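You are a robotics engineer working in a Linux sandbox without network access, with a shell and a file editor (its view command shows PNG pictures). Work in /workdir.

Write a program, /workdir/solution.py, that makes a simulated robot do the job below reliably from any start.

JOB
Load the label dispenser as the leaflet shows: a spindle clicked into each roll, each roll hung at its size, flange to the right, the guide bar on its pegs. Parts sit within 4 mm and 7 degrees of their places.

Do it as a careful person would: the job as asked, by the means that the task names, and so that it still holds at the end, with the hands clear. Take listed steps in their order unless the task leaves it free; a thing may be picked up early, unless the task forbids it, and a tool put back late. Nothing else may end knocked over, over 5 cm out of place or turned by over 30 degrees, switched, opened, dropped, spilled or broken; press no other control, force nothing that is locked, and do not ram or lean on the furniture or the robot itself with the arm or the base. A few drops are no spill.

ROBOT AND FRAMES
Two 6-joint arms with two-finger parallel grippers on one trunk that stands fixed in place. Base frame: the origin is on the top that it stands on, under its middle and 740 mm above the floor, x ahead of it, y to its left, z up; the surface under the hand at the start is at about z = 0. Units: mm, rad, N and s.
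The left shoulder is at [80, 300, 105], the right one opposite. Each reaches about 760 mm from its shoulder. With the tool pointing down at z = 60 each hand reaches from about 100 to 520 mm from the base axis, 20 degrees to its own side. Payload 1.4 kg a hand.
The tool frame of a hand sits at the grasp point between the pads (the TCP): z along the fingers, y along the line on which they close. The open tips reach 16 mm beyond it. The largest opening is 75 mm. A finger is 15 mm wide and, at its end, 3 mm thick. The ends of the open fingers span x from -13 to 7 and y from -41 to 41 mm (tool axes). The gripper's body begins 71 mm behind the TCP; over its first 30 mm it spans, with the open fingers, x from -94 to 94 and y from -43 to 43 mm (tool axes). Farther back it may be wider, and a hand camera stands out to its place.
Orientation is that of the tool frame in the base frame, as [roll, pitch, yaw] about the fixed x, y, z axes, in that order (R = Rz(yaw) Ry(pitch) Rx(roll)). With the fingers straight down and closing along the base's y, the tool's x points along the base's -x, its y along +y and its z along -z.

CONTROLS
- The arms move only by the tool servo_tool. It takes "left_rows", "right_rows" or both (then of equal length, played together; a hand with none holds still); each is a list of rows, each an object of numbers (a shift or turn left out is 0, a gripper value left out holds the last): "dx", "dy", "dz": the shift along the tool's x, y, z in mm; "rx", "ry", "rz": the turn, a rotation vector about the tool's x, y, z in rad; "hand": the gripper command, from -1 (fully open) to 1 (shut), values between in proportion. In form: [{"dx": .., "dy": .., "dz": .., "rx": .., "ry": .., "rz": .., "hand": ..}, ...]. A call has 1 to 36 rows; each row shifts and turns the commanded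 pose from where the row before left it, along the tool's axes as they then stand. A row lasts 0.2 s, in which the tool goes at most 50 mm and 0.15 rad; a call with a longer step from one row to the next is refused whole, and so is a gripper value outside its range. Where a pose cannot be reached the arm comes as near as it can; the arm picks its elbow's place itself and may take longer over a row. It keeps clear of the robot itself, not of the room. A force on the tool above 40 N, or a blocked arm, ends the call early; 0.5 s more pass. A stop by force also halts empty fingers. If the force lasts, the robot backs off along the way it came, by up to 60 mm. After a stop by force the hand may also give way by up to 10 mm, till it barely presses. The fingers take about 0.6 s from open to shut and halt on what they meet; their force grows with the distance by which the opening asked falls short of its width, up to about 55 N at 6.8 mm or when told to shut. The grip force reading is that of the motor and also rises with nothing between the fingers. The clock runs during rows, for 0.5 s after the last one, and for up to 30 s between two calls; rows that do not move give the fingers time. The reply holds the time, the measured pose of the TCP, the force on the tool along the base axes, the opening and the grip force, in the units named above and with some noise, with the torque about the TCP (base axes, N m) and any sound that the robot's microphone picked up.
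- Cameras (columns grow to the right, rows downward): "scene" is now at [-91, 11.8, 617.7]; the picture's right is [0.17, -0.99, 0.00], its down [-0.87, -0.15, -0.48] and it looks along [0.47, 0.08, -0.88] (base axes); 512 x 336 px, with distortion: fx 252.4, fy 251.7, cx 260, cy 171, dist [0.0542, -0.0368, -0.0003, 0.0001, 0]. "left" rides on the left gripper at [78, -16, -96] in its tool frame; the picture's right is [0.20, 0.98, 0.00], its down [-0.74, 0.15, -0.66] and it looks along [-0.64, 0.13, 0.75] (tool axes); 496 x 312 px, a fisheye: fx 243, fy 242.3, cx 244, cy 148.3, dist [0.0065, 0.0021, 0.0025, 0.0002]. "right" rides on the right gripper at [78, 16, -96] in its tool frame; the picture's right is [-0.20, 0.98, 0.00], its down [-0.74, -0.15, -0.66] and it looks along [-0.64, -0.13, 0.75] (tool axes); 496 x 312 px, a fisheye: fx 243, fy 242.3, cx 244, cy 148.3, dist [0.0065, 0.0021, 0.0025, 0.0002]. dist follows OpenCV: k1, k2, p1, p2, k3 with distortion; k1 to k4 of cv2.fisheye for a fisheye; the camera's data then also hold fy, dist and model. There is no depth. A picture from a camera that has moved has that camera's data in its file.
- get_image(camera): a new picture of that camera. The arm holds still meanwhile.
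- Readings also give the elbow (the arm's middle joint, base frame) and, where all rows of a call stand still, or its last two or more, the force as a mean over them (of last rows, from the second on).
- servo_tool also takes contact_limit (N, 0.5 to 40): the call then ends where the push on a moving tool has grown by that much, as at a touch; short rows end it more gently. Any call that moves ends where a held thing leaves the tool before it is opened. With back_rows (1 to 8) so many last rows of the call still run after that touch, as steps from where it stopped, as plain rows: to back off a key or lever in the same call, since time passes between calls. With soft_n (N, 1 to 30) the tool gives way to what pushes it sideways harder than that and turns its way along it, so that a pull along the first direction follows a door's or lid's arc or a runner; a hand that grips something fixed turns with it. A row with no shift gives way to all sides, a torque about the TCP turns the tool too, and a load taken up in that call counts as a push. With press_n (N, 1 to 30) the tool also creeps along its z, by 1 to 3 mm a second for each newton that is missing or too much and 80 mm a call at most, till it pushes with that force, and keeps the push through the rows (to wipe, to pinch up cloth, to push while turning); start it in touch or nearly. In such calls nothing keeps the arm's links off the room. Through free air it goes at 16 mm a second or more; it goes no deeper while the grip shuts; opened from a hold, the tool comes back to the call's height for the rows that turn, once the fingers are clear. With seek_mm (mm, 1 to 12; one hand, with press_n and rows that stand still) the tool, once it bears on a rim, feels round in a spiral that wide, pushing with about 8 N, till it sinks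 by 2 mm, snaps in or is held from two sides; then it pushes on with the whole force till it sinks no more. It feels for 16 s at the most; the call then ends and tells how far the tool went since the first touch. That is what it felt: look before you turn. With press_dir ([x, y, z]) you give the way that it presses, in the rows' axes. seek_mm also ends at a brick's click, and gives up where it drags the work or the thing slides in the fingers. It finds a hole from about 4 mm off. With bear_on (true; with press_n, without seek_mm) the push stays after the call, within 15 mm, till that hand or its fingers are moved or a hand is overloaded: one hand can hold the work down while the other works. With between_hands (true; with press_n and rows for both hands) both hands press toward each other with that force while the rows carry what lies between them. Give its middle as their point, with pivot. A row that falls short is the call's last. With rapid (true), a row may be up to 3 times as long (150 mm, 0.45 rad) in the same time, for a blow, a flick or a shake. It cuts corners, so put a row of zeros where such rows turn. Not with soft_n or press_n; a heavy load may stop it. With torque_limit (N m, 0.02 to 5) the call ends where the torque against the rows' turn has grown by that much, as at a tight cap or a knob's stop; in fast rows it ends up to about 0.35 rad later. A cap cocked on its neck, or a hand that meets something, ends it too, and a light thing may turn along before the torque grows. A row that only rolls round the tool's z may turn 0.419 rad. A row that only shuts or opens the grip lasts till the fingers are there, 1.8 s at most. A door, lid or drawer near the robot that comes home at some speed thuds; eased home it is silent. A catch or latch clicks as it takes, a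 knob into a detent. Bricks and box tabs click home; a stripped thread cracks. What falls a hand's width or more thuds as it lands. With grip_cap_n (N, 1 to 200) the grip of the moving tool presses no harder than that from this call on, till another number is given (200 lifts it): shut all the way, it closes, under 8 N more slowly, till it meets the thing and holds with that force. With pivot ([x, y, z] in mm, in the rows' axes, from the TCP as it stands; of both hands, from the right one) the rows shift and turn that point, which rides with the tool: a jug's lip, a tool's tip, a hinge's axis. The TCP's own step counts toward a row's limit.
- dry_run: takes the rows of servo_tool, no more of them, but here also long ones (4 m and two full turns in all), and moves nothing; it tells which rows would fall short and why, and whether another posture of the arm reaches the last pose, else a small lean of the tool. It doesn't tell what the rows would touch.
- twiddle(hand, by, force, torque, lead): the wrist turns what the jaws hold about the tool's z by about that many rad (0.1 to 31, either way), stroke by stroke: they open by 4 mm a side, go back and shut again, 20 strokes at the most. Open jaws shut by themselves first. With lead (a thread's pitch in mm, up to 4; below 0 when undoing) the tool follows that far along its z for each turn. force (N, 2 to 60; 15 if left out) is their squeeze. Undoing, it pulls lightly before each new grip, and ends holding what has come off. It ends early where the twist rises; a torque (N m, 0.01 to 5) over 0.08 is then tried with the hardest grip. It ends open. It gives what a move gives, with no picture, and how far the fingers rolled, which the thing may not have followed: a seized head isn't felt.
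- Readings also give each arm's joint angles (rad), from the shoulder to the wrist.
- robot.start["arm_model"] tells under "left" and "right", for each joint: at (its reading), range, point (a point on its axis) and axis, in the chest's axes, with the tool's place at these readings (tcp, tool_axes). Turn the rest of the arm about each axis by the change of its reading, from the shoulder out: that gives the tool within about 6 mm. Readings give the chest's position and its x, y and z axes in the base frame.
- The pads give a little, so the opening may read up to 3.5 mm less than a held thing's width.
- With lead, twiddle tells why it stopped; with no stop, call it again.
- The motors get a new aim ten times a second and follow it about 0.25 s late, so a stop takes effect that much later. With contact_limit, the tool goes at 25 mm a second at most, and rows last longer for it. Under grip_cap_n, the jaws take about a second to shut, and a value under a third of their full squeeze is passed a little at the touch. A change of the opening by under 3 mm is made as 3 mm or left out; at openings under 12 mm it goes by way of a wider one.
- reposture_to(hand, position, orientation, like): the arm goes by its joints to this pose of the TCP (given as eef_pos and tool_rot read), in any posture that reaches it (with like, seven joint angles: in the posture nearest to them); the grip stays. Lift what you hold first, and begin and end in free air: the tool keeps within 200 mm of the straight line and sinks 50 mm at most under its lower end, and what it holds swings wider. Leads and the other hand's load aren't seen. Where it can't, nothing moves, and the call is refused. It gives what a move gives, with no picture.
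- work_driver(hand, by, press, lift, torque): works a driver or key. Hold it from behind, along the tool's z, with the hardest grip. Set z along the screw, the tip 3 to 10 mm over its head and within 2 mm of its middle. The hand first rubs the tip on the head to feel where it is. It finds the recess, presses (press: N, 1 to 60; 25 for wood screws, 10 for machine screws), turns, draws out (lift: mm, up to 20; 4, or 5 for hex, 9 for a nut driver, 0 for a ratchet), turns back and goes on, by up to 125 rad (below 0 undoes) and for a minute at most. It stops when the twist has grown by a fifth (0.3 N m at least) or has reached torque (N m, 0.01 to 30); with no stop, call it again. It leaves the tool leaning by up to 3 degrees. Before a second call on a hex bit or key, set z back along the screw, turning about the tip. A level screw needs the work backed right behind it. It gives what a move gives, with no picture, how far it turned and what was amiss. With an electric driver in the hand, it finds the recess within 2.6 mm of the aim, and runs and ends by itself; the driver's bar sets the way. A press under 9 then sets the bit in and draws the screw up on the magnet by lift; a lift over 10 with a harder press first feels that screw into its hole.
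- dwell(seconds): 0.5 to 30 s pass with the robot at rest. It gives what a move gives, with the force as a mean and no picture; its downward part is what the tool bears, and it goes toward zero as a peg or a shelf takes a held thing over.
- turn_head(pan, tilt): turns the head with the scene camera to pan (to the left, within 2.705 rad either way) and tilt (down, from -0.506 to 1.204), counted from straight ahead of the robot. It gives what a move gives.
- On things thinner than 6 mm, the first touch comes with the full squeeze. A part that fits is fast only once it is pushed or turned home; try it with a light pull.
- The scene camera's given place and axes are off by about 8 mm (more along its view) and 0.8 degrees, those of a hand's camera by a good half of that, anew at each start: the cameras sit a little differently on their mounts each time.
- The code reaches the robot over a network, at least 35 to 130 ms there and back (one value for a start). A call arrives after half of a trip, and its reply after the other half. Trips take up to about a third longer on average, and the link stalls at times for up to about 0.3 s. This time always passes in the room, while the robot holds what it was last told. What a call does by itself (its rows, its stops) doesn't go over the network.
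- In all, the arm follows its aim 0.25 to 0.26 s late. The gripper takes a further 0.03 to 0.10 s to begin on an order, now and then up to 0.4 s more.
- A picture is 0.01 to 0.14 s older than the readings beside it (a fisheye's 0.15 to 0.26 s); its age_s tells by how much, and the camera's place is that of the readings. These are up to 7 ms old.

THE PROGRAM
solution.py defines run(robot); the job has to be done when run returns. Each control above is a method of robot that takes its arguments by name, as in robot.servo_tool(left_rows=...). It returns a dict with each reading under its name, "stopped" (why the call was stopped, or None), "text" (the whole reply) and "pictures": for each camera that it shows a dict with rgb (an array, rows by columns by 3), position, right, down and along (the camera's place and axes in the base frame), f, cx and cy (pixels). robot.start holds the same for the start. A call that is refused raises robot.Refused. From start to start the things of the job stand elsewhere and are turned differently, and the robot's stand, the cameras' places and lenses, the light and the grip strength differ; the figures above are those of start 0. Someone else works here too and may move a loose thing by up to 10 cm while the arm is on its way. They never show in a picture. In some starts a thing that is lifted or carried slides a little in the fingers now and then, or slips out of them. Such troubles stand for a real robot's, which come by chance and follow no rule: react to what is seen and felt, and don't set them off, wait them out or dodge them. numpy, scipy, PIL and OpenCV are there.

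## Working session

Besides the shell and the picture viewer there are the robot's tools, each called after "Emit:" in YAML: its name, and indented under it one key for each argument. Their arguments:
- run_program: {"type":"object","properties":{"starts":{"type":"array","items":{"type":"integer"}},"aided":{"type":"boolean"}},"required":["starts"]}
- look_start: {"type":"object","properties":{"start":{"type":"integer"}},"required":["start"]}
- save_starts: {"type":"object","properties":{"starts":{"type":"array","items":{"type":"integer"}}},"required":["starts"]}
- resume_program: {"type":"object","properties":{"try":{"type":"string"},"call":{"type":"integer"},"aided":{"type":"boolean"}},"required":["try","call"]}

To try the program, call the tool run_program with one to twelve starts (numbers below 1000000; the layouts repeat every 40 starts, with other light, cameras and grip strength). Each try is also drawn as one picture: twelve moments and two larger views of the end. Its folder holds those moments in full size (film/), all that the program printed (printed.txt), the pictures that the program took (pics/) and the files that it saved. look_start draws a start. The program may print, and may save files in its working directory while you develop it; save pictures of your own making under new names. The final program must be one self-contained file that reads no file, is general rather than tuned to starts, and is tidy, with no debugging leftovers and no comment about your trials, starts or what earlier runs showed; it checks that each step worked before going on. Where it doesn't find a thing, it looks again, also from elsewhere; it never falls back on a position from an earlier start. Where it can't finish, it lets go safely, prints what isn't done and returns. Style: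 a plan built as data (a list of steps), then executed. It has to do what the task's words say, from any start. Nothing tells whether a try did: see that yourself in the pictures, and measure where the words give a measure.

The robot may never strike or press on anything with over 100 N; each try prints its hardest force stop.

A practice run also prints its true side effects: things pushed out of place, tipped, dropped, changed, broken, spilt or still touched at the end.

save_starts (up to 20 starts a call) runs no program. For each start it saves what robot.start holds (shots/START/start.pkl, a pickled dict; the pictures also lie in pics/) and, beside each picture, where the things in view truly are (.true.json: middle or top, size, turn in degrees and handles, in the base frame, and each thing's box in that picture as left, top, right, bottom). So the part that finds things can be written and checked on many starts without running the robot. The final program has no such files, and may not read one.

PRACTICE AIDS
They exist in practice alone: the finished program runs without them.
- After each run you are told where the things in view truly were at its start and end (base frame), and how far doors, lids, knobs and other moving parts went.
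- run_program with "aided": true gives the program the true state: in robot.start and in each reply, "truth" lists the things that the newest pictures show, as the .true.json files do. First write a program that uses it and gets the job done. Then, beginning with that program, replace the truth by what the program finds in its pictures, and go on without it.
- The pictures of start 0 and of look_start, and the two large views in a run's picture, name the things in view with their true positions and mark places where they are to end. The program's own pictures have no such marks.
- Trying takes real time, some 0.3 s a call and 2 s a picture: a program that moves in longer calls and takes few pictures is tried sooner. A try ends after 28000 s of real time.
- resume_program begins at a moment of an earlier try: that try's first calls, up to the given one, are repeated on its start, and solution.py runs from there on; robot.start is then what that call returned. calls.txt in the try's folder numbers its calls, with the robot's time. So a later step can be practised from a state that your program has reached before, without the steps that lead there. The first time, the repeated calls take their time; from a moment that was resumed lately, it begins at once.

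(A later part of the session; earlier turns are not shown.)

```bash
cd /workdir; cat src/k_steps.py
```

```text
# ---------------------------------------------------------------- the steps of the job

HOLES = [shift(x, 0, BLOCK_HEIGHT + ROLL_HALF) for x in (0, -HOLE_PITCH, HOLE_PITCH)]
IN_ROLL = shift(0, 0, SEATED)
SLOTS = {colour: shift((k - 1) * SLOT_PITCH - 1.5, 0, SLOT_HEIGHT) @ turn(np.pi / 2 * EY) for k, colour in enumerate(SIZES)}
ON_PEGS = shift(0, PEG[1], PEG[2] + BAR_HALF)


def press_stance(cell, T, *but):
    """How a hand best pushes straight down on the spindle of a roll that lies at T."""
    shape, room = TOPPED["white"], cell.room(*but)
    return best_of(stance(arm, shape, T, grip, grip.opening, room) for arm in cell.arms.values() for grip in grips_of(shape))


def good_holes(cell):
    """The loading block's holes over which a spindle can be pressed home."""
    small = [thing for thing in cell.things if KINDS[thing.shape].allowed is LOOSE]
    return [hole for hole in HOLES if press_stance(cell, cell["loading block"].T @ hole, *small)]


def is_seated(cell, colour):
    block, roll = cell["loading block"], cell[f"{colour} roll"]
    leeway = 8 if any(arm.load for arm in cell.arms.values()) else 3.5
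    return has_spindle(cell, colour) or (block.near and roll.near and any(
        rests_at(cell, roll, block.T @ hole, leeway, 6, 8) for hole in good_holes(cell)))


def seat(cell, colour):
    """Lays the roll over a hole of the loading block, which leaves room for the spindle's stub."""
    block, roll = cell["loading block"], cell[f"{colour} roll"]
    if cell.confirm(block, roll):
        return
    holes = good_holes(cell)
    if not holes:
        raise Trouble("the loading block is out of reach")

    def nearest(hole):
        place = (block.T @ hole)[:2, 3]
        return min(((norm(thing.T[:2, 3] - place), thing) for thing in cell.lying(roll)
                    if KINDS[thing.shape].allowed is LOOSE), key=lambda pair: pair[0], default=(75, None))

    hole = max(holes, key=lambda hole: min(nearest(hole)[0], 75))
    room, neighbour = nearest(hole)
    if room > 60:
        advance(cell, roll, Goal(block, hole, 9))
    else:
        clear_away(cell, neighbour)


def has_spindle(cell, colour):
    return cell[f"{colour} roll"].shape is not ROLLS[colour]


def insert(cell, colour):
    """Stands a spindle in the roll, flange up."""
    roll = cell[f"{colour} roll"]
    spindles = [thing for thing in cell.things if thing.shape is SPINDLE]
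    spindle = min(spindles, key=lambda s: (not cell.holder(s), s.T is None, s.failures, s not in cell.subjects,
                                           0 if s.T is None else apart(s.T, roll.T)))
    advance(cell, spindle, Goal(roll, IN_ROLL, 39, 3))


def is_clicked(cell, colour):
    return cell[f"{colour} roll"].shape is LOADED[colour]


def click(cell, colour):
    """Presses the spindle home; where that cannot be done, takes it out again."""
    block, roll = cell["loading block"], cell[f"{colour} roll"]
    empty_hands(cell)
    cell.subjects = (roll,)
    if cell.confirm(block, roll):
        return
    step = press_stance(cell, roll.T, roll)
    if not step or not any(rests_at(cell, roll, block.T @ hole, 9, 7, 10) for hole in HOLES):
        return take_apart(cell, roll)
    if not take(cell, roll, step):
        return
    arm = step.arm
    if any(arm.press(force) for force in (18, 30, 30)):
        roll.shape = LOADED[colour]
    trace("  press", apply(inv(roll.T), arm.T[:3, 3]), arm.force)
    let_go(cell, arm)
    arm.reset_aim()
    if roll.shape is TOPPED[colour]:
        raise Trouble("the spindle does not click")


def take_apart(cell, roll):
    spindle = Thing("spindle", SPINDLE, roll.T @ IN_ROLL @ shift(0, 0, 1))
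    roll.shape, spindle.near = ROLLS[roll.shape.colour], True
    cell.things.append(spindle)
    clear_away(cell, spindle)


def is_hung(cell, colour):
    """This low and this straight between its walls, a roll can only hang with both stubs in their notches."""
    roll = cell[f"{colour} roll"]
    return roll.near and rests_at(cell, roll, cell["dispenser"].T @ SLOTS[colour], 6.5, 6, 14)


def hang(cell, colour):
    advance(cell, cell[f"{colour} roll"], Goal(cell["dispenser"], SLOTS[colour], 42))


def is_barred(cell, _):
    """Level, this low and in line with the pegs, the bar can only lie with them in its holes."""
    bar = cell["guide bar"]
    if not bar.near or cell.holder(bar):
        return False
    ends = apply(inv(cell["dispenser"].T @ ON_PEGS) @ bar.T, [PEG[0] * EX, -PEG[0] * EX])
    return (np.abs(ends) < (PEG[0] + 15, 5, 7)).all()


def fit_bar(cell, _):
    advance(cell, cell["guide bar"], Goal(cell["dispenser"], ON_PEGS, 27))


def is_ready(cell, _):
    return cell.calibrated


def get_ready(cell, _):
    """Learns the room, and how arms and cameras err."""
    if not cell.fences:
        for arm in cell.arms.values():
            arm.move([HOME])
        cell.robot.turn_head(pan=HEAD[0], tilt=HEAD[1])
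        cell.fences = fences(cell.look("scene"))
    calibrate(cell)
    cell.fences = []
    cell.fences, cell.calibrated = fences(cell.look("scene")), True
    cell.survey()


def is_checked(cell, _):
    return cell.checked


def check(cell, _):
    """Sees from close by that all is still in place, and takes the hands clear."""
    cell.survey()
    dispenser, parts = cell["dispenser"], [thing for thing in cell.things if thing.shape in (BAR, *LOADED.values())]
    cell.subjects = (dispenser,)
    cell.inspect(dispenser, parts)
    for part in parts:
        cell.subjects = (part,)
        cell.confirm(part)
    for arm in cell.arms.values():
        cell.park(arm)
    cell.checked = True


Step = namedtuple("Step", "text is_done do colour")
PLAN = [Step("look around", is_ready, get_ready, None),
        *(step for colour, size in SIZES.items() for step in (
            Step(f"lay roll {size} on the loading block", is_seated, seat, colour),
            Step(f"stand a spindle in roll {size}", has_spindle, insert, colour),
            Step(f"click the spindle into roll {size}", is_clicked, click, colour),
            Step(f"hang roll {size} at its size", is_hung, hang, colour))),
        Step("put the guide bar on its pegs", is_barred, fit_bar, None),
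        Step("check the work, with the hands clear", is_checked, check, None)]
MOST_TURNS, MOST_TROUBLES = 150, 14


def recover(cell):
    """After a trouble: notes what the hands still hold, draws them back and looks afresh."""
    cell.rest()
    for thing in cell.subjects:
        thing.failures, thing.near = thing.failures + 1, False
    for arm in cell.arms.values():
        arm.fumbles += 1
        if arm.load and not arm.holds(arm.grip):
            arm.load.T, arm.load.near, arm.load = None, False, None
        with suppress(Trouble, cell.robot.Refused):
            if arm.load and arm.T[2, 3] < 100:
                arm.glide(shift(0, 0, LIFT) @ arm.T)
            elif not arm.load and (arm.T[2, 3] < 100 or apart(arm.T, cell.other(arm).T) < 70):
                back_off(arm)
            arm.reset_aim()
    if cell.calibrated:
        cell.survey()


def execute(cell):
    """Always works on the first step of the plan that is not, or no longer, done; gives the steps left."""
    troubles = 0
    for _ in range(MOST_TURNS):
        step = next((step for step in PLAN if not step.is_done(cell, step.colour)), None)
        if step is None or troubles > MOST_TROUBLES:
            break
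        trace(lambda: mark(cell, step))
        try:
            cell.checked = False
            step.do(cell, step.colour)
        except (Trouble, cell.robot.Refused) as trouble:
            print(f"{step.text}: {trouble}")
            trace("TROUBLE", trouble)
            troubles += 1
            with suppress(Trouble, cell.robot.Refused):
                recover(cell)
    return [step for step in PLAN if not (cell.calibrated and step.is_done(cell, step.colour))]


def run(robot):
    cell = Cell(robot)
    left = execute(cell)
    for finish in (lambda: empty_hands(cell), *(lambda arm=arm: cell.park(arm) for arm in cell.arms.values())):
        with suppress(Trouble, robot.Refused):
            finish()
    print("Not done: " + "; ".join(step.text for step in left) if left else "The dispenser is loaded.")
```

```bash
cd /workdir; cat src/a_geom.py src/b_vision.py
```

```text
import copy
import itertools
from collections import namedtuple
from contextlib import suppress
from functools import lru_cache

import cv2
import numpy as np
from scipy import ndimage
from scipy.linalg import block_diag
from scipy.optimize import least_squares
from scipy.spatial import ConvexHull
from scipy.spatial.transform import Rotation


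class Trouble(Exception):
    """A step did not go as meant; the text says what was seen or felt."""


# ---------------------------------------------------------------- poses (mm, rad, 4 x 4 matrices)

DEG = np.pi / 180
EX, EY, EZ = np.eye(3)


def unit(v):
    v = np.asarray(v, float)
    return v / np.maximum(np.linalg.norm(v, axis=-1, keepdims=True), 1e-9)


def norm(v):
    return float(np.linalg.norm(v))


def pose(R=None, p=(0, 0, 0)):
    T = np.eye(4)
    if R is not None:
        T[:3, :3] = R
    T[:3, 3] = p
    return T


def shift(x=0.0, y=0.0, z=0.0):
    return pose(None, (x, y, z))


def turn(vector):
    return pose(cv2.Rodrigues(np.asarray(vector, float))[0])


def turn_of(T):
    return Rotation.from_matrix(T[:3, :3]).as_rotvec()


def inv(T):
    return pose(T[:3, :3].T, -T[:3, :3].T @ T[:3, 3])


def apply(T, points):
    return np.asarray(points, float) @ T[:3, :3].T + T[:3, 3]


def nudge(T, d):
    """T shifted by d[:3] and turned by d[3:] about its own origin, both along the outer axes."""
    return pose(turn(d[3:])[:3, :3] @ T[:3, :3], T[:3, 3] + d[:3])


def gap(A, B):
    """The nudge that takes B to A."""
    return np.r_[A[:3, 3] - B[:3, 3], turn_of(A @ inv(B))]


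def apart(A, B):
    return norm(A[:3, 3] - B[:3, 3])


def frame(p, z, y=EY):
    """The pose at p with this z axis, its y axis as near to y as can be."""
    z = unit(z)
    x = np.cross(y, z)
    x = unit(x if norm(x) > 1e-6 else np.cross(np.roll(z, 1) + 0.1, z))
    return pose(np.column_stack([x, np.cross(z, x), z]), p)


def heading(angle, tilt=np.pi / 2):
    """The direction that leans from straight up by tilt, toward this angle about z."""
    return np.array([np.cos(angle) * np.sin(tilt), np.sin(angle) * np.sin(tilt), np.cos(tilt)])


def angle_between(a, b):
    return float(np.arccos(np.clip(unit(a) @ unit(b), -1, 1)))


def around(n):
    return np.arange(n) * 2 * np.pi / n


# ---------------------------------------------------------------- solids and shapes

class Solid:
    """A convex body of one colour."""

    def __init__(self, corners, colour=None, planes=None):
        self.corners, self.colour = np.asarray(corners, float), colour
        self.planes = np.unique(ConvexHull(corners).equations.round(4), axis=0) if planes is None else planes

    def moved(self, T):
        normals = self.planes[:, :3] @ T[:3, :3].T
        return Solid(apply(T, self.corners), self.colour, np.c_[normals, self.planes[:, 3] - normals @ T[:3, 3]])

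    def distance(self, points):
        return (self.planes[:, :3] @ points.T + self.planes[:, 3:]).max(0)

    def entry(self, eye, rays, grow=0.0):
        """At which multiple of each ray from the eye the solid, grown a little, begins; inf for a miss."""
        start = self.planes[:, :3] @ eye + self.planes[:, 3] - grow
        rate = self.planes[:, :3] @ rays.T
        t = -start[:, None] / np.where(np.abs(rate) < 1e-9, 1e-9, rate)
        near, far = np.where(rate < 0, t, 0).max(0), np.where(rate >= 0, t, np.inf).min(0)
        return np.where(near < far, near, np.inf)

    def skin(self, step):
        """Points all over the surface, about a step apart; the corners are among them."""
        points = [self.corners]
        for a, b, c in self.corners[ConvexHull(self.corners).simplices]:
            n = int(2 * max(norm(a - b), norm(b - c), norm(c - a)) / step) + 1
            i, j = np.nonzero(np.add.outer(np.arange(n + 1), np.arange(n + 1)) <= n)
            points.append(a + np.outer(i, b - a) / n + np.outer(j, c - a) / n)
        points = np.vstack(points)
        faces = (np.abs(points @ self.planes[:, :3].T + self.planes[:, 3]) < 0.05).sum(1)
        points = points[np.argsort(-faces, kind="stable")]
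        first = np.unique(np.floor(points / step), axis=0, return_index=True)[1]
        return np.vstack([self.corners, points[first]])


def box(xs, ys, zs, colour=None):
    return Solid(list(itertools.product(xs, ys, zs)), colour)


def line(a, b, step=3.0):
    """Points along an edge, each followed by the edge's direction."""
    a, b = np.array(a, float), np.array(b, float)
    n = max(1, int(round(norm(b - a) / step)))
    return np.c_[a + (b - a) * ((np.arange(n) + 0.5) / n)[:, None], np.tile(unit(b - a), (n, 1))]


def chain(corners, step=3.0):
    return np.vstack([line(a, b, step) for a, b in zip(corners, corners[1:])])


def rectangle(xs, ys, z, step=4.0):
    return chain([(xs[i], ys[j], z) for i, j in ((0, 0), (1, 0), (1, 1), (0, 1), (0, 0))], step)


def circle(x, y, z, radius, n=None):
    a = around(n or int(12 + 1.5 * radius))
    c, s, o = np.cos(a), np.sin(a), np.zeros(len(a))
    return np.c_[np.c_[c, s, o] * radius + (x, y, z), -s, c, o]


class Drum(Solid):
    """A round solid along z, with the radius r0 at z0 and r1 at z1."""

    def __init__(self, r0, z0, r1, z1, colour=None, x=0.0, y=0.0):
        self.wall = x, y, r0, z0, r1, z1
        self.rims = np.vstack([circle(x, y, z0, r0), circle(x, y, z1, r1)])
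        n = 24 if r0 > 15 else 16
        super().__init__(np.vstack([circle(x, y, z0, r0, n), circle(x, y, z1, r1, n)])[:, :3], colour)

    def flanks(self, eye):
        """The two lines along which the wall turns away from the eye."""
        x, y, r0, z0, r1, z1 = self.wall
        e = eye - (x, y, z0)
        cosine = (r0 + (r1 - r0) * e[2] / (z1 - z0)) / max(np.hypot(e[0], e[1]), 1e-6)
        ways = [heading(np.arctan2(e[1], e[0]) + side * np.arccos(cosine)) for side in (-1, 1) if abs(cosine) < 0.97]
        return [line(r0 * way + (x, y, z0), r1 * way + (x, y, z1), 2.0) for way in ways]


class Shape:
    """A kind of thing: its solids, the edges that show on it, and thin marks that only have a colour."""

    def __init__(self, solids, edges=(), marks=(), girth=None):
        self.solids, self.marks = list(solids), list(marks)
        self.drums = [s for s in self.solids if isinstance(s, Drum)]
        self.edges = np.vstack(list(edges) + [d.rims for d in self.drums])
        self.corners = np.vstack([s.corners for s in self.solids])
        self.colour, self.colours = self.solids[0].colour, {s.colour for s in self.solids}
        self.radius = np.linalg.norm(self.edges[:, :3], axis=1).mean()
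        self.stretch = 1 / np.array(girth or [self.radius] * 3)       # along each axis, as its edges move out by 1 mm

    def outline(self, eye):
        """The edge points that are seen from the eye, with their directions."""
        points = np.vstack([self.edges] + [f for d in self.drums for f in d.flanks(eye)])
        return points[np.min([s.entry(eye, points[:, :3] - eye, -0.2) for s in self.solids], axis=0) > 1]


# ---------------------------------------------------------------- pictures

WOOD = np.array([0.39, 0.60, 0.0])      # the desk's log red/green, log green/blue and log light

# How much a pixel speaks for a colour (1 or more: fully; -1 or less: against), from its two tints and its light.
COLOURS = {
    "desk": lambda a, b, light: np.minimum((a - 0.23) / 0.05, (b - 0.27) / 0.06),
    "orange": lambda a, b, light: np.minimum((a - np.minimum(0.52, 0.25 + 0.42 * b)) / 0.06, (b - a / 3) / 0.08),
    "red": lambda a, b, light: np.minimum((a - np.maximum(1.5 * b, 0) - 0.12) / 0.15, (0.4 - b) / 0.12),
    "blue": lambda a, b, light: np.maximum((-0.22 - a - b) / 0.15,
                                           np.minimum(np.maximum((a - b - 0.15) / 0.1, (-1.1 - light) / 0.2), 0)),
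    "grey": lambda a, b, light: (0.3 - np.abs(a + b - 0.05)) / 0.12,
    "white": lambda a, b, light: np.minimum((0.3 - np.abs(a + b - 0.1)) / 0.12, (light + 0.35) / 0.4),
    "black": lambda a, b, light: np.minimum((0.4 - np.abs(a + b - 0.12)) / 0.15, (-0.15 - light) / 0.3),
    "pine": lambda a, b, light: np.maximum(np.minimum(np.minimum(0.27 - a, b - 0.19), 0.13 - a + 0.4 * b) / 0.04,
                                           np.minimum(np.maximum(a - b + 0.02, 0.27 - b) / 0.08, 0)),
    "card": lambda a, b, light: (a - 0.13) / 0.08,
    "hole": lambda a, b, light: (0.1 - light) / 0.3,
}


def sample(image, uv, outside=0):
    shape = uv.shape[:-1]
    uv = uv.reshape(-1, 2).astype(np.float32)
    uv = np.vstack([uv, np.zeros((512 - len(uv) % 512, 2), np.float32)]).reshape(-1, 512, 2)
    got = cv2.remap(image, uv, None, cv2.INTER_LINEAR, borderValue=outside)
    return got.reshape((-1,) + image.shape[2:])[:int(np.prod(shape))].reshape(shape + image.shape[2:])


def camera_pose(picture):
    axes = np.column_stack([picture["right"], picture["down"], picture["along"]])
    return pose(Rotation.from_matrix(axes).as_matrix(), picture["position"])


def tones_of(picture):
    """Each pixel's two tints and its light."""
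    log = np.log(cv2.GaussianBlur(np.asarray(picture["rgb"], np.float32), (0, 0), 0.6) + 8)
    return np.dstack([log[..., 0] - log[..., 1], log[..., 1] - log[..., 2], log[..., 1]])


def wood_tones(picture):
    """A sample of the picture's tones that may be those of the desk's wood."""
    tones = tones_of(picture)[::6, ::6]
    return tones[(np.abs(tones[..., :2] - WOOD[:2]) < (0.35, 0.3)).all(-1)]


def commonest(tones):
    """The tone that most of these are near: for the wood, it tells the camera's colour cast."""
    tone = np.median(tones, axis=0)
    return np.median(tones[(np.abs(tones - tone)[:, :2] < (0.14, 0.24)).all(-1)], axis=0)


class View:
    """One picture with its lens. T is the camera's pose; depth holds how far each pixel sees unhindered."""

    def __init__(self, picture, T, wood):
        self.T = T
        self.f = np.array([picture["f"], picture.get("fy", picture["f"])])
        self.c = np.array([picture["cx"], picture["cy"]])
        self.k = np.array(picture["dist"], float)
        self.fisheye = picture["model"] == "fisheye"
        self.rgb = cv2.GaussianBlur(np.asarray(picture["rgb"], np.float32), (0, 0), 0.6)
        self.size = np.array(self.rgb.shape[1::-1])
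        self.rays = self.rays_of(np.moveaxis(np.indices(self.size), 0, -1).transpose(1, 0, 2))
        self.depth = np.pad(1e4 * (self.rays[2:-2, 2:-2, 2] > np.cos(59 * DEG)), 2).astype(np.float32)
        self.tones = np.moveaxis(tones_of(picture) - wood + WOOD, -1, 0)
        self.maps = {}

    def like(self, colour):
        if colour not in self.maps:
            self.maps[colour] = np.clip(COLOURS[colour](*self.tones), -1, 1).astype(np.float32)
        return self.maps[colour]

    def bend(self, t):
        k, t2 = self.k, t * t
        return 1 + t2 * (k[0] + t2 * (k[1] + (t2 * (k[2] + t2 * k[3]) if self.fisheye else 0)))

    def rays_of(self, uv):
        """The directions of these pixels, in the camera's frame."""
        d = (np.asarray(uv, float) - self.c) / self.f
        t = r = np.maximum(np.linalg.norm(d, axis=-1), 1e-9)
        for _ in range(4):
            t = r / self.bend(t)
        t = t if self.fisheye else np.arctan(t)
        return np.concatenate([d * (np.sin(t) / r)[..., None], np.cos(t)[..., None]], -1)

    def pixels(self, points):
        X = apply(inv(self.T), points)
        r = np.maximum(np.hypot(X[..., 0], X[..., 1]), 1e-9)
        t = np.arctan2(r, X[..., 2])
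        t = t if self.fisheye else np.tan(np.minimum(t, 1.0))
        return X[..., :2] * (t * self.bend(t) / r)[..., None] * self.f + self.c

    def shows(self, points):
        return sample(self.depth, self.pixels(points)) > np.linalg.norm(points - self.T[:3, 3], axis=-1)

    def window(self, points, border):
        uv = self.pixels(points)
        return (np.clip(uv.min(0) - border, 0, self.size).astype(int),
                np.clip(uv.max(0) + border + 1, 0, self.size).astype(int))

    def behind(self, solids, grow):
        """This view, with nothing seen behind these solids, grown by so many mm."""
        view = copy.copy(self)
        view.depth = depth = self.depth.copy()
        for solid in solids:
            c = solid.corners
            (u0, v0), (u1, v1) = self.window((c[:, None] + c[::3]).reshape(-1, 3) / 2, 6 + 2 * grow)
            rays = self.rays[v0:v1:2, u0:u1:2]
            if rays.size:
                found = solid.moved(inv(self.T)).entry(np.zeros(3), rays.reshape(-1, 3), grow)
                found = np.where(found > 0, found, np.inf).reshape(rays.shape[:2]).repeat(2, 0).repeat(2, 1)
                depth[v0:v1, u0:u1] = np.minimum(depth[v0:v1, u0:u1], found[:v1 - v0, :u1 - u0])
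        return view


def match(view, shape, T, reach, level=True):
    """Slides the shape's coloured picture at T by up to reach (mm) to where it suits best.

    Gives the area that speaks for it there, less that of its colour close around it; the share of its unhidden area
    that this is; and the pose: at the same height if level, else at the same distance from the camera."""
    eye, distance = view.T[:3, 3], apart(T, view.T)
    scale = view.f[0] / distance
    rim = int(2 + 5 * scale)
    lo, hi = view.window(apply(T, shape.corners), rim + 1)
    stride = int(np.sqrt(np.prod(hi - lo) / 2500)) + 1
    rays = view.rays[lo[1]:hi[1]:stride, lo[0]:hi[0]:stride]
    if not rays.size:
        return 0.0, 0.0, T
    local, bodies = inv(T) @ view.T, shape.solids + shape.marks
    hits = np.array([b.entry(local[:3, 3], rays.reshape(-1, 3) @ local[:3, :3].T) for b in bodies])
    inside = np.isfinite(hits.min(0)).reshape(rays.shape[:2])
    colours = np.array([b.colour for b in bodies])[hits.argmin(0)].reshape(inside.shape)
    n = int(reach * scale) + 1
    wide = np.arange(lo[1] - n, hi[1] + n), np.arange(lo[0] - n, hi[0] + n)
    wide = np.ix_(np.clip(wide[0], 0, view.size[1] - 1), np.clip(wide[1], 0, view.size[0] - 1))
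    free = (view.depth[wide] > distance - 12).astype(np.float32)

    def covered(image, mask):
        stamp = np.zeros((hi - lo)[::-1], np.float32)
        stamp[::stride, ::stride] = mask * (stride / scale) ** 2
        return cv2.matchTemplate(image, stamp, cv2.TM_CCORR)

    outside = ndimage.distance_transform_edt(~inside) * stride
    score = sum(covered(view.like(colour)[wide] * free, inside & (colours == colour)) for colour in set(colours[inside]))
    score = score - covered(np.maximum(view.like(shape.colour)[wide], 0) * (view.depth[wide] > 5e3),
                            (outside > 1.5) & (outside <= rim))
    whole, steps = inside.sum() * (stride / scale) ** 2 + 1e-6, np.arange(-n, n + 1)
    v, u = np.unravel_index(np.argmax(score - 0.03 * whole * np.hypot(steps, steps[:, None]) / n), score.shape)
    ray = view.T[:3, :3] @ view.rays_of(view.pixels(T[:3, 3]) + (u - n, v - n))
    length = (T[2, 3] - eye[2]) / ray[2] if level and ray[2] < -0.2 else distance
    share = score[v, u] / max(covered(free, inside)[v, u], 0.4 * whole)
    return float(score[v, u]), float(share), pose(T[:3, :3], eye + ray * length)


def edge_peaks(view, uv, normal, reach):
    """Offsets along the normals, and strengths from 0 to 1, of the colour steps near these pixels."""
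    steps = np.arange(-reach - 1.5, reach + 1.6, 0.5)
    spots = uv[:, None] + steps[:, None] * normal[:, None]
    along = normal[:, None, ::-1] * (1, -1)
    colours = sum(sample(view.rgb, spots + k * along) for k in (-1, 0, 1)) / 3
    change, hue = colours[:, 4:] - colours[:, :-4], unit(colours[:, 2:-2] + 8)
    g = np.sqrt(9 * (change ** 2).sum(2) - 8 * (change * hue).sum(2) ** 2)   # a shadow leaves the hue as it is
    left, mid, right = g[:, :-2], g[:, 1:-1], g[:, 2:]
    peak = (mid > left) & (mid >= right)
    offsets = steps[3:-3] + 0.25 * (left - right) / np.minimum(left + right - 2 * mid, -1e-6) * peak
    contrast = mid / (colours.mean(axis=(1, 2))[:, None] + 25)
    return offsets, np.clip((contrast - 0.07) / 0.3, 0, 1) * peak * np.sqrt(mid / (g.max(1, keepdims=True) + 1e-6))


EDGE_DOUBT = 0.25       # by how many mm a thing may look larger or smaller than it is
Fit = namedtuple("Fit", "T support seen information")


def fit(view, shape, T, spread, blurs=(3, 2, 1.4, 1, 0.8, 0.7)):
    """Lays the shape's edges on the picture's, from T on. spread (6 x 6) says how far the pose may be from T."""
    prior, start, swell = block_diag(np.linalg.inv(spread), EDGE_DOUBT ** -2), T, 0.0
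    for blur in blurs:
        edges = shape.outline(apply(inv(T), view.T[:3, 3]))
        shown = view.shows(apply(T, edges[:, :3]))
        if shown.sum() < 12:
            return Fit(start, 0.0, 0.0, np.zeros((6, 6)))
        points, ways = edges[shown, :3] * (1 + swell * shape.stretch), edges[shown, 3:]
        uv = view.pixels(apply(T, points))
        normal = unit((view.pixels(apply(T, points + 0.5 * ways)) - uv)[:, ::-1] * (1, -1))
        offsets, strength = edge_peaks(view, uv, normal, np.ceil(2.5 * blur))
        J = np.stack([((view.pixels(apply(nudge(T, d[:6]), points * (1 + d[6] * shape.stretch))) - uv) * normal).sum(1)
                      / d.max() for d in np.diag([0.1] * 3 + [0.001] * 3 + [0.05])], 1)
        step = np.zeros(7)
        for _ in range(6):
            weights = strength * np.exp(-0.5 * ((offsets - (J @ step)[:, None]) / blur) ** 2)
            total = weights.sum(1)
            trust = total / (total + 0.15)
            weighted = J.T * trust / (2 * blur) ** 2
            aim = (weights * offsets).sum(1) / (total + 1e-9)
            step = np.linalg.solve(weighted @ J + prior, weighted @ aim - prior @ np.r_[gap(T, start), swell])
        T, swell = nudge(T, step[:6]), swell + step[6]
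    H = weighted @ J
    return Fit(T, float(trust.mean()), float(shown.mean()), H[:6, :6] - np.outer(H[6, :6], H[6, :6]) / (H + prior)[6, 6])


def spread(mm, degrees, axes=np.eye(4), place=None):
    """A pose's uncertainty: so many mm along, and degrees about, the axes of a frame.

    With the pose's place given, those axes run through the frame's origin, else through the pose's own."""
    effect = np.kron(np.eye(2), axes[:3, :3])
    if place is not None:
        effect[:3, 3:] = np.cross(axes[:3, :3].T, place - axes[:3, 3]).T
    return effect @ np.diag(np.r_[np.ones(3) * mm, np.ones(3) * degrees * DEG] ** 2) @ effect.T
```

```bash
cd /workdir; cat src/c_things.py src/d_arm.py src/e_motion.py
```

```text
# ---------------------------------------------------------------- the things of the job

SIZES = {"white": "M", "black": "L", "blue": "XL"}
ROLL_RADIUS, ROLL_HALF, BAR_HALF, PLATE = 28.0, 10.0, 6.0, 10.5
SEATED = 2.0            # how far a clicked spindle's middle lies from its roll's, toward the flange
SLOT_PITCH, SLOT_HEIGHT, PEG = 72.0, 51.5, np.array([108.0, -40.0, 14.6])
HOLE_PITCH, BLOCK_HEIGHT = 80.0, 18.0


def spindle_solids(z=0.0):
    """Upper stub, flange, lower stub, barrel and the barrel's chamfer."""
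    return [Drum(r0, z0 + z, r1, z1 + z, "orange") for r0, z0, r1, z1 in (
        (5.8, 11, 5.8, 25.5), (20, 8.2, 20, 11), (5.8, -25.5, 5.8, -10), (11.8, -7.6, 11.8, 8.2), (9, -10, 11.8, -7.6))]


def roll_shape(colour, spindle=()):
    rings = [circle(0, 0, z, r) for z in (-ROLL_HALF, ROLL_HALF) for r in (14, 12)]
    core = Drum(14, -ROLL_HALF - 0.1, 14, ROLL_HALF + 0.1, "card")
    return Shape([Drum(ROLL_RADIUS, -ROLL_HALF, ROLL_RADIUS, ROLL_HALF, colour), *spindle[:3]], rings, [core])


def block_shape(half, hole):
    xs, ys, places = (-115, 115), (-half, half), (-HOLE_PITCH, 0, HOLE_PITCH)
    return Shape([box(xs, ys, (0, BLOCK_HEIGHT), "pine")],
                 [rectangle(xs, ys, z, 6) for z in (0, BLOCK_HEIGHT)] + [circle(x, 0, BLOCK_HEIGHT, hole) for x in places],
                 [Drum(hole, 1, hole, BLOCK_HEIGHT + 0.1, "hole", x) for x in places])


def bar_shape():
    xs, ys, zs = (-118, 118), (-7, 7), (-BAR_HALF, BAR_HALF)
    return Shape([box(xs, ys, zs, "red")],
                 [rectangle(xs, ys, z) for z in zs] + [circle(x, 0, z, 3.2) for x in (-PEG[0], PEG[0]) for z in zs]
                 + [line((x, y, zs[0]), (x, y, zs[1])) for x in xs for y in ys], girth=(118, 7, 7))


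def dispenser_shape():
    """Origin under the middle slot; x runs from M to XL, y from the labels to the back."""
    plate, label = ((-125, 125), (-70, 45)), (-70, -50.6)
    half = [(28, PLATE), (16, 63), (9.2, 63), (6.4, 57.5), (6.4, 45.6)]       # of a wall: from its foot into its notch
    profile = half + [(-y, z) for y, z in half[::-1]]
    solids, marks = [box(*plate, (0, PLATE), "grey")], []
    edges = [rectangle(*plate, z, 6) for z in (0, PLATE)]
    for slot, colour in zip((-SLOT_PITCH, 0, SLOT_PITCH), SIZES):
        edges.append(rectangle((slot - 20, slot + 20), label, PLATE))
        marks.append(box((slot - 20, slot + 20), label, (1, PLATE + 0.1), colour))
        for side in (-1, 1):
            xs = slot + side * 13.5, slot + side * 18.5
            edges += [chain([(x, y, z) for y, z in profile], 4) for x in xs]
            edges += [line((xs[0], y, z), (xs[1], y, z), 5) for y, z in profile[1:-1]]
            solids += [Solid([(x, s * y, z) for x in xs for y, z in half + [(6.4, PLATE)]], "grey") for s in (-1, 1)]
            solids.append(box(xs, (-8, 8), (PLATE, half[-1][1]), "grey"))
    for x in (-PEG[0], PEG[0]):
        solids += [Drum(7.5, PLATE, 7.5, PEG[2], "grey", x, PEG[1]), Drum(2.8, PEG[2], 2.8, 33, "grey", x, PEG[1])]
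    return Shape(solids, edges, marks)


SPINDLE = Shape(spindle_solids())
ROLLS = {colour: roll_shape(colour) for colour in SIZES}
TOPPED = {colour: roll_shape(colour, spindle_solids(SEATED + 1)) for colour in SIZES}      # the spindle stands loose
LOADED = {colour: roll_shape(colour, spindle_solids(SEATED)) for colour in SIZES}
LOADING_BLOCK, SPINDLE_BLOCK = block_shape(33, 10), block_shape(22, 7)
BAR, DISPENSER = bar_shape(), dispenser_shape()
CONE, DISH = Shape([Drum(17.5, -21, 14, 21, "white")]), Shape([Drum(29, -5.5, 29, 5.5, "grey")])


class Thing:
    """T is its pose, None while that is unknown; near tells whether a hand's camera has confirmed it."""

    def __init__(self, name, shape, T=None):
        self.name, self.shape, self.T, self.near, self.sought = name, shape, T, False, False
        self.failures, self.viewed = 0, []      # troubles with it; postures from which it was inspected
        self.letdowns = []                      # poses at which it was taken to be, but was not found

    def solids(self):
        return [solid.moved(self.T) for solid in self.shape.solids]

    def guises(self):
        """The shapes in which it may turn up: a spindle that has not clicked may drop into a roll, or out of it."""
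        pair = ROLLS.get(self.shape.colour), TOPPED.get(self.shape.colour)
        return pair if self.shape in pair else (self.shape,)

    def lost(self, how):
        self.letdowns.append(self.T)
        self.near, self.sought = False, not self.near
        return Trouble(f"the {self.name} {how}")


def aligned(shape, T, like):
    """Of the poses in which the shape looks as at T, the one nearest to like."""
    if shape in (BAR, LOADING_BLOCK, SPINDLE_BLOCK):
        return T if T[:3, 0] @ like[:3, 0] > 0 else T @ turn(np.pi * EZ)
    flipped = shape in ROLLS.values() and T[:3, 2] @ like[:3, 2] < -0.2
    return frame(T[:3, 3], -T[:3, 2] if flipped else T[:3, 2], like[:3, 1]) if shape.drums == shape.solids else T


def differs(A, B, mm, degrees):
    return apart(A, B) > mm or norm(turn_of(inv(A) @ B)) > degrees * DEG


# ---------------------------------------------------------------- an arm: joints and body

LIMITS = np.array([[-2.58, 3.01], [-1.535, 2.059], [0.5, 3.054], [-1.535, 1.535], [0.035, 3.106], [-2.059, 2.059]])
UPPER_ARM, FOREARM, WRIST, TOOL = 264.0, (245.0, 60.0), 74.0, (166.3, 44.0)
BASES = {"left": np.array([60.0, 300.0, 105.0]), "right": np.array([60.0, -300.0, 105.0])}
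MIRROR = {"left": -1, "right": 1}
TOOL_ON_ROLL = shift(TOOL[0], 0, -TOOL[1]) @ turn(np.pi / 2 * EY)
PLATES = {side: box((18, 102), (base[1] - 104, base[1] + 104), (0, 8)) for side, base in BASES.items()}
OPEN = 75.0


def links(side, q):
    """The frames of base, upper arm, forearm, wrist and tool."""
    s = MIRROR[side]
    base = pose(None, BASES[side]) @ turn(s * q[0] * EZ)
    upper = base @ shift(20) @ turn(q[1] * EY)
    fore = upper @ shift(0, 0, UPPER_ARM) @ turn((q[2] - np.pi / 2) * EY)
    wrist = fore @ shift(FOREARM[0], 0, FOREARM[1]) @ turn(q[3] * EY) @ shift(WRIST)
    tool = wrist @ turn(s * (np.pi / 2 - q[4]) * EZ) @ turn(s * q[5] * EX) @ TOOL_ON_ROLL
    return np.array([base, upper, fore, wrist, tool])


def joints(side, T):
    """The joint angles for a tool pose, or for many at once; nan where it is too far."""
    s, R = MIRROR[side], T[..., :3, :3]
    w = T[..., :3, 3] - TOOL[1] * R[..., 0] - TOOL[0] * R[..., 2] - BASES[side]
    yaw = np.arctan2(w[..., 1], w[..., 0])
    c, n = np.cos(yaw)[..., None], np.sin(yaw)[..., None]
    ahead, across = c * R[..., 0, :] + n * R[..., 1, :], c * R[..., 1, :] - n * R[..., 0, :]
    pitch = np.arctan2(-R[..., 2, 2], ahead[..., 2])
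    u, v = np.hypot(w[..., 0], w[..., 1]) - 20 - WRIST * np.cos(pitch), w[..., 2] + WRIST * np.sin(pitch)
    a, b, d = UPPER_ARM, np.hypot(*FOREARM), np.hypot(u, v)
    with np.errstate(invalid="ignore"):
        shoulder = np.arctan2(u, v) - np.arccos((a * a + d * d - b * b) / (2 * a * d))
        elbow = np.pi - np.arccos((a * a + b * b - d * d) / (2 * a * b)) + np.arctan2(FOREARM[1], FOREARM[0])
    wrist = (pitch - shoulder - elbow + 1.5 * np.pi) % (2 * np.pi) - np.pi
    return np.stack([s * yaw, shoulder, elbow, wrist, np.pi / 2 - s * np.arcsin(np.clip(across[..., 2], -1, 1)),
                     s * np.arctan2(across[..., 0], across[..., 1])], -1)


class Limb:
    """A solid that moves with one of an arm's frames, with points on its skin and the room that it needs."""

    def __init__(self, link, solid, step, room):
        self.link, self.solid, self.room, self.points = link, solid, room, solid.skin(step)
        self.centre = (solid.corners.min(0) + solid.corners.max(0)) / 2
        self.radius = np.linalg.norm(solid.corners - self.centre, axis=1).max()


def finger(side):
    """One finger's three pieces, with its pad at y = 0. A section: z, the far edge's x, pad's set-back, back."""
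    sections = (16, -5, 0, 3), (-8, -22, 0, 8), (-35, -47, 1, 20), (-50, -80, 2, 28), (-71, -80, 2, 31)
    return [Limb(4, Solid([(x, side * y, z) for z, far, *ys in part for x in (far, 7) for y in ys]), step, room)
            for part, step, room in ((sections[:2], 2.5, 0), (sections[1:3], 4, 1), (sections[2:], 7, 3))]


FINGERS = {side: finger(side) for side in (-1, 1)}
HANDS = {side: [Limb(4, box((-94, 8), (-43, 43), (-102, -60)), 9, 4),
                Limb(4, box((8, 66), (-20, 20), (-112, -92)), 9, 4),
                Limb(4, box((62, 96), (16 * s - 16, 16 * s + 16), (-114, -80)), 7, 4),
                Limb(4, Drum(30, -195, 30, -102, x=-44), 14, 5)] for side, s in MIRROR.items()}
ARM = [Limb(0, Drum(52, -105, 52, 35), 30, 8), Limb(1, box((-36, 36), (-46, 46), (25, 300)), 25, 8),
       Limb(2, box((-35, 60), (-46, 46), (-35, 92)), 25, 8), Limb(2, box((40, 275), (-36, 36), (28, 92)), 22, 8),
       Limb(3, box((-74, 32), (-34, 34), (-30, 78)), 16, 6)]


def hand_limbs(side, T, width, load=()):
    """The limbs of a hand at the tool pose T, each with its frame; load holds limbs with frames in the tool's."""
    return ([(limb, T) for limb in HANDS[side]] + [(limb, T @ at) for limb, at in load]
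            + [(limb, T @ shift(0, s * width / 2)) for s in (-1, 1) for limb in FINGERS[s]])


def solids_of(limbs):
    return [limb.solid.moved(T) for limb, T in limbs]


class Room:
    """Solids that limbs have to keep clear of."""

    def __init__(self, solids):
        self.solids = list(solids)
        self.planes = np.vstack([s.planes for s in self.solids])
        self.starts = np.cumsum([0] + [len(s.planes) for s in self.solids[:-1]])

    def clearance(self, limbs, most=20.0, least=0.0):
        """The narrowest gap, up to most; the search ends once it is under least."""
        centres = np.array([T[:3, :3] @ limb.centre + T[:3, 3] for limb, T in limbs])
        bounds = np.maximum.reduceat(centres @ self.planes[:, :3].T + self.planes[:, 3], self.starts, axis=1)
        bounds -= np.array([limb.radius + limb.room for limb, _ in limbs])[:, None]
        near, placed = np.argwhere(bounds < most), {}
        for i, j in near[np.argsort(bounds[tuple(near.T)])]:
            if bounds[i, j] >= most or most < least:
                break
            limb, T = limbs[i]
            if i not in placed:
                placed[i] = apply(T, limb.points)
            most = min(most, self.solids[j].distance(placed[i]).min() - limb.room)
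        return most


# ---------------------------------------------------------------- moving an arm

HOME = np.array([0, -0.55, 1.75, 0.1, np.pi / 2, 0])
FRICTION = np.array([0.27, 0.55, 0.6, 0.5, 0.42, 0.42]) * DEG     # how far a joint trails its aim
EFFORT = np.array([1, 1, 1, 0.6, 0.5, 0.4])                    # how much each joint's way counts
CHANCE = np.random.default_rng(0)
ROW_KEYS = ("dx", "dy", "dz", "rx", "ry", "rz")


class Grip:
    """A way to hold a thing: its pose in the tool's frame, its width there, and how much this way is disliked."""

    def __init__(self, T, width, cost=0.0):
        self.T, self.width, self.cost = T, width, cost
        self.anchor = T                         # where the thing is expected between the fingers
        self.opening, self.release = min(OPEN, width + 16), width + 7


class Arm:
    """One arm: what it reads, what it was told, how it errs and what it holds."""

    def __init__(self, robot, side):
        self.robot, self.side = robot, side
        self.read(robot.start)
        self.first, self.aim, self.friction, self.sag = self.q, self.q, FRICTION, np.zeros(6)
        self.offsets, self.footing = np.zeros(6), np.eye(4)     # how the joints and the base differ from the readings
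        self.mount = inv(self.T) @ camera_pose(robot.start["pictures"][side])
        self.load = self.grip = None            # the thing held, and how
        self.fumbles, self.balks = 0, []        # troubles since it was grasped; tool poses that the robot refuses
        self.trail = []                         # postures passed

    def read(self, reply):
        R = Rotation.from_euler("xyz", reply[self.side + "_tool_rot"]).as_matrix()
        self.q = joints(self.side, pose(R, reply[self.side + "_eef_pos"]))
        self.width, self.force = reply[self.side + "_width"], np.array(reply[self.side + "_force"])
        self.readings = [list(reply[f"{self.side}_{name}"]) for name in ("eef_pos", "tool_rot", "joint angles")]

    def frames(self, q):
        return self.footing @ links(self.side, q + self.offsets)

    @property
    def T(self):
        return self.frames(self.q)[4]

    def solve(self, T):
        return joints(self.side, inv(self.footing) @ T) - self.offsets

    def leeway(self, q):
        """How far the joint nearest to its limit is from it."""
        room = np.minimum(q - LIMITS[:, 0] + np.minimum(self.offsets, 0), LIMITS[:, 1] - q - np.maximum(self.offsets, 0))
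        return np.nan_to_num(room.min(-1), nan=-1.0)

    def burden(self):
        return carried(self.load.shape, self.grip.T) if self.load else ()

    def solids(self, q=None, width=None):
        frames = self.frames(self.q if q is None else q)
        return solids_of(hand_limbs(self.side, frames[4], self.width if width is None else width)
                         + [(limb, frames[limb.link]) for limb in ARM])

    def clearance(self, q, room, width, load=(), most=20.0, least=0.0, slack=0.0):
        """The narrowest gap between this arm at q and the room or the robot, which is taken as slimmer by slack."""
        frames = self.frames(q)
        limbs = hand_limbs(self.side, frames[4], width, load) + [(limb, frames[limb.link]) for limb in ARM[1:]]
        return self.crowding(frames, width, load, room.clearance(limbs, most, least) - slack, least - slack) + slack

    def crowding(self, frames, width, load=(), most=20.0, least=0.0):
        """The narrowest gap between the hand and the bases and upper arms, with the other arm at home."""
        for side, base in BASES.items():
            if most >= least and norm((frames[4][:3, 3] - base)[:2]) < 270:
                near = frames if side == self.side else links(side, HOME)
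                room = Room([PLATES[side], *solids_of([(limb, near[limb.link]) for limb in ARM[:2]])])
                most = room.clearance(hand_limbs(self.side, frames[4], width, load), most, least)
        return most

    def rows(self, aim, pace):
        """Rows from the present aim straight through joint space, pace mm each, eased at both ends."""
        A, B = links(self.side, self.aim)[4], links(self.side, aim)[4]
        length = max(apart(A, B), 330 * norm(turn_of(inv(A) @ B)), 480 * np.abs(aim - self.aim).max())
        for n in itertools.count(int(length / pace) + 1):
            speeds = np.minimum(np.minimum(np.arange(1, n + 1), np.arange(n, 0, -1)), 2)
            poses = [A] + [links(self.side, self.aim + (aim - self.aim) * f)[4] for f in speeds.cumsum() / speeds.sum()]
            steps = np.array([gap(inv(P) @ Q, np.eye(4)) for P, Q in zip(poses, poses[1:])])
            if (np.linalg.norm(steps.reshape(-1, 2, 3), axis=2) < (pace, 0.145)).all():
                self.aim = aim
                return [dict(zip(ROW_KEYS, step)) for step in steps.tolist()]

    def course(self, postures, pace):
        """Rows through these postures, each aimed at so far beyond as the joints will trail."""
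        rows, lag = [], self.aim - self.q - self.sag
        for q, step in zip(postures, np.diff([self.q, *postures], axis=0)):
            way, most = np.sign(step), self.friction + (0.8 * DEG if np.abs(step).max() < 0.1 else 0)
            lag = np.where(np.abs(step) > 0.05 * DEG, way * np.clip(way * lag, 0.8 * self.friction, most), lag)
            rows += self.rows(q + lag + self.sag, pace)
        return rows

    def send(self, rows, **options):
        """Plays the rows; gives why they were stopped, if they were."""
        self.heard = ""
        for first in range(0, len(rows), 36):
            reply = self.robot.servo_tool(**{self.side + "_rows": rows[first:first + 36]}, **options)
            self.read(reply)
            self.heard += reply["text"]
            if reply["stopped"]:
                self.aim = self.q
                return reply["stopped"]

    def move(self, postures, pace=45.0):
        """Through these postures; learns how far the joints trail."""
        step = np.diff([self.q, *postures], axis=0)[-1]
        stopped = self.send(self.course(postures, pace) + [{}])
        if stopped:
            raise Trouble(f"the {self.side} arm was stopped: {stopped}")
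        if "out of reach" in self.heard:
            return self.reset_aim()
        surprise = np.clip(self.aim - self.q - self.sag - np.sign(step) * self.friction, -0.4 * DEG, 0.4 * DEG)
        surprise *= np.abs(step) > 2 * DEG
        self.sag, self.friction = self.sag + 0.15 * surprise, self.friction + 0.06 * np.sign(step) * surprise

    def balks_at(self, T):
        """Asks the robot, which keeps off its own body, whether it would stop short of T or of lifting from there."""
        poses = np.array([T @ shift(0, 0, -26), T @ shift(0, 0, 1), shift(0, 0, 20) @ T])
        rows = copy.copy(self).course(self.solve(poses), 45)
        balks = "would meet" in self.robot.dry_run(**{self.side + "_rows": rows[:36]})["text"]
        self.balks += [T] * balks
        trace(*(['  balks'] if balks else ['cone']))
        return balks

    def straight(self, T):
        """Postures along the straight line from here to the tool pose T."""
        step = gap(T, self.T)
        n = int(max(norm(step[:3]) / 35, norm(step[3:]) / 0.2)) + 1
        postures = [self.solve(nudge(self.T, step * (k + 1) / n)) for k in range(n)]
        if self.leeway(np.array(postures)).min() < -0.02:
            raise Trouble(f"the {self.side} arm does not reach")
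        return postures

    def glide(self, T, within=None, pace=14.0):
        """Straight to T; corrects until the readings are within so many mm across, and thrice that in height."""
        misses = []
        for tries in range(14):
            self.move(self.straight(T), pace)
            misses.append(gap(T, self.T))
            if within is None or norm(misses[-1] * (1, 1, 1 / 3, 40, 40, 40)) < within * max(1, tries / 3):
                trace(*(['      glide', np.array(misses)[:, :3].round(1).tolist()] if tries > 4 else ['cone']))
                return
            if tries > 2 and min(norm(miss[:3]) for miss in misses) > 4.5:
                break
        trace('      glide', np.array(misses)[:, :3].round(1).tolist())
        if apart(T, self.T) > 4.5:
            raise Trouble(f"the {self.side} hand is held back")

    def open_to(self, width):
        for _ in range(3):
            if abs(self.width - width) < 2 or not self.send([{"hand": float(np.clip(1 - 2 * width / OPEN, -1, 1))}, {}]):
                break

    def press(self, force):
        """Pushes straight down for a moment, then eases off; tells whether a click was heard."""
        down = (-self.T[2, :3]).tolist()
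        self.send([{}] * 10, press_n=force, press_dir=down)
        clicked = "snap" in self.heard or "click" in self.heard
        self.send([{}] * 8, press_n=1, press_dir=down)
        self.aim = self.q
        return clicked

    def reset_aim(self):
        """After a press or a stop the motors' aim is not known: in free air, sets it to where the arm stands."""
        aim, (position, orientation, like) = self.q, self.readings
        self.read(self.robot.reposture_to(hand=self.side, position=position, orientation=orientation, like=like))
        self.aim = aim

    def holds(self, grip):
        return grip.width - 5 < self.width < grip.width + 3


@lru_cache(maxsize=None)
def limbs_of(shape):
    return [Limb(4, solid, 4, 0) for solid in shape.solids]


def carried(shape, grip):
    return [(limb, grip) for limb in limbs_of(shape)]


def route(arm, goal, room, margin):
    """Postures from here to the goal that keep the margin, or near both ends as much as these do; or None."""
    width, load, ends = max(arm.width, 0), arm.burden(), (arm.q, goal)
    gaps = [arm.clearance(q, room, width, load, margin, -99) - 1.5 for q in ends]

    def free(a, b):
        n = int(np.abs(a - b).max() / 0.03) + 2
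        for f in sorted(range(1, n + 1), key=lambda k: -(k & -k)):
            q = a + (b - a) * f / n
            need = min(margin, *(g + 70 * np.abs(q - end).max() for g, end in zip(gaps, ends)))
            if arm.clearance(q, room, width, load, need + 0.1, need) < need:
                return False
        return True

    if free(*ends):
        return [goal]
    vias = [arm.solve(shift(0, 0, up) @ arm.frames(q)[4] @ shift(0, 0, -back))
            for q in (*ends, (arm.q + goal) / 2) for up in (0, 40, 90, 160) for back in (0, 50)]
    vias += [CHANCE.dirichlet((0.5, 0.5, 0.5)) @ np.array([*ends, HOME]) + CHANCE.normal(0, 0.3, 6) for _ in range(120)]

    def length(postures):
        return np.linalg.norm(np.diff(postures, axis=0) * EFFORT, axis=1).sum()

    vias = sorted((q for q in [*vias, *arm.trail[-4:], HOME] if arm.leeway(q) > 0.03), key=lambda q: length([arm.q, q, goal]))
    trees = [[arm.q]], [[goal]]         # free paths from either end
    for via, breadth in [(via, breadth) for breadth in (0, 4) for via in vias]:
        paths = [tree[:1] + sorted(tree[1:], key=lambda path: length([path[-1], via]))[:breadth] for tree in trees]
        paths = [next((path + [via] for path in near if free(path[-1], via)), None) for near in paths]
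        if all(paths):
            return paths[0][1:] + paths[1][-2::-1]
        for tree, path in zip(trees, paths):
            tree += [path] * bool(path)
```

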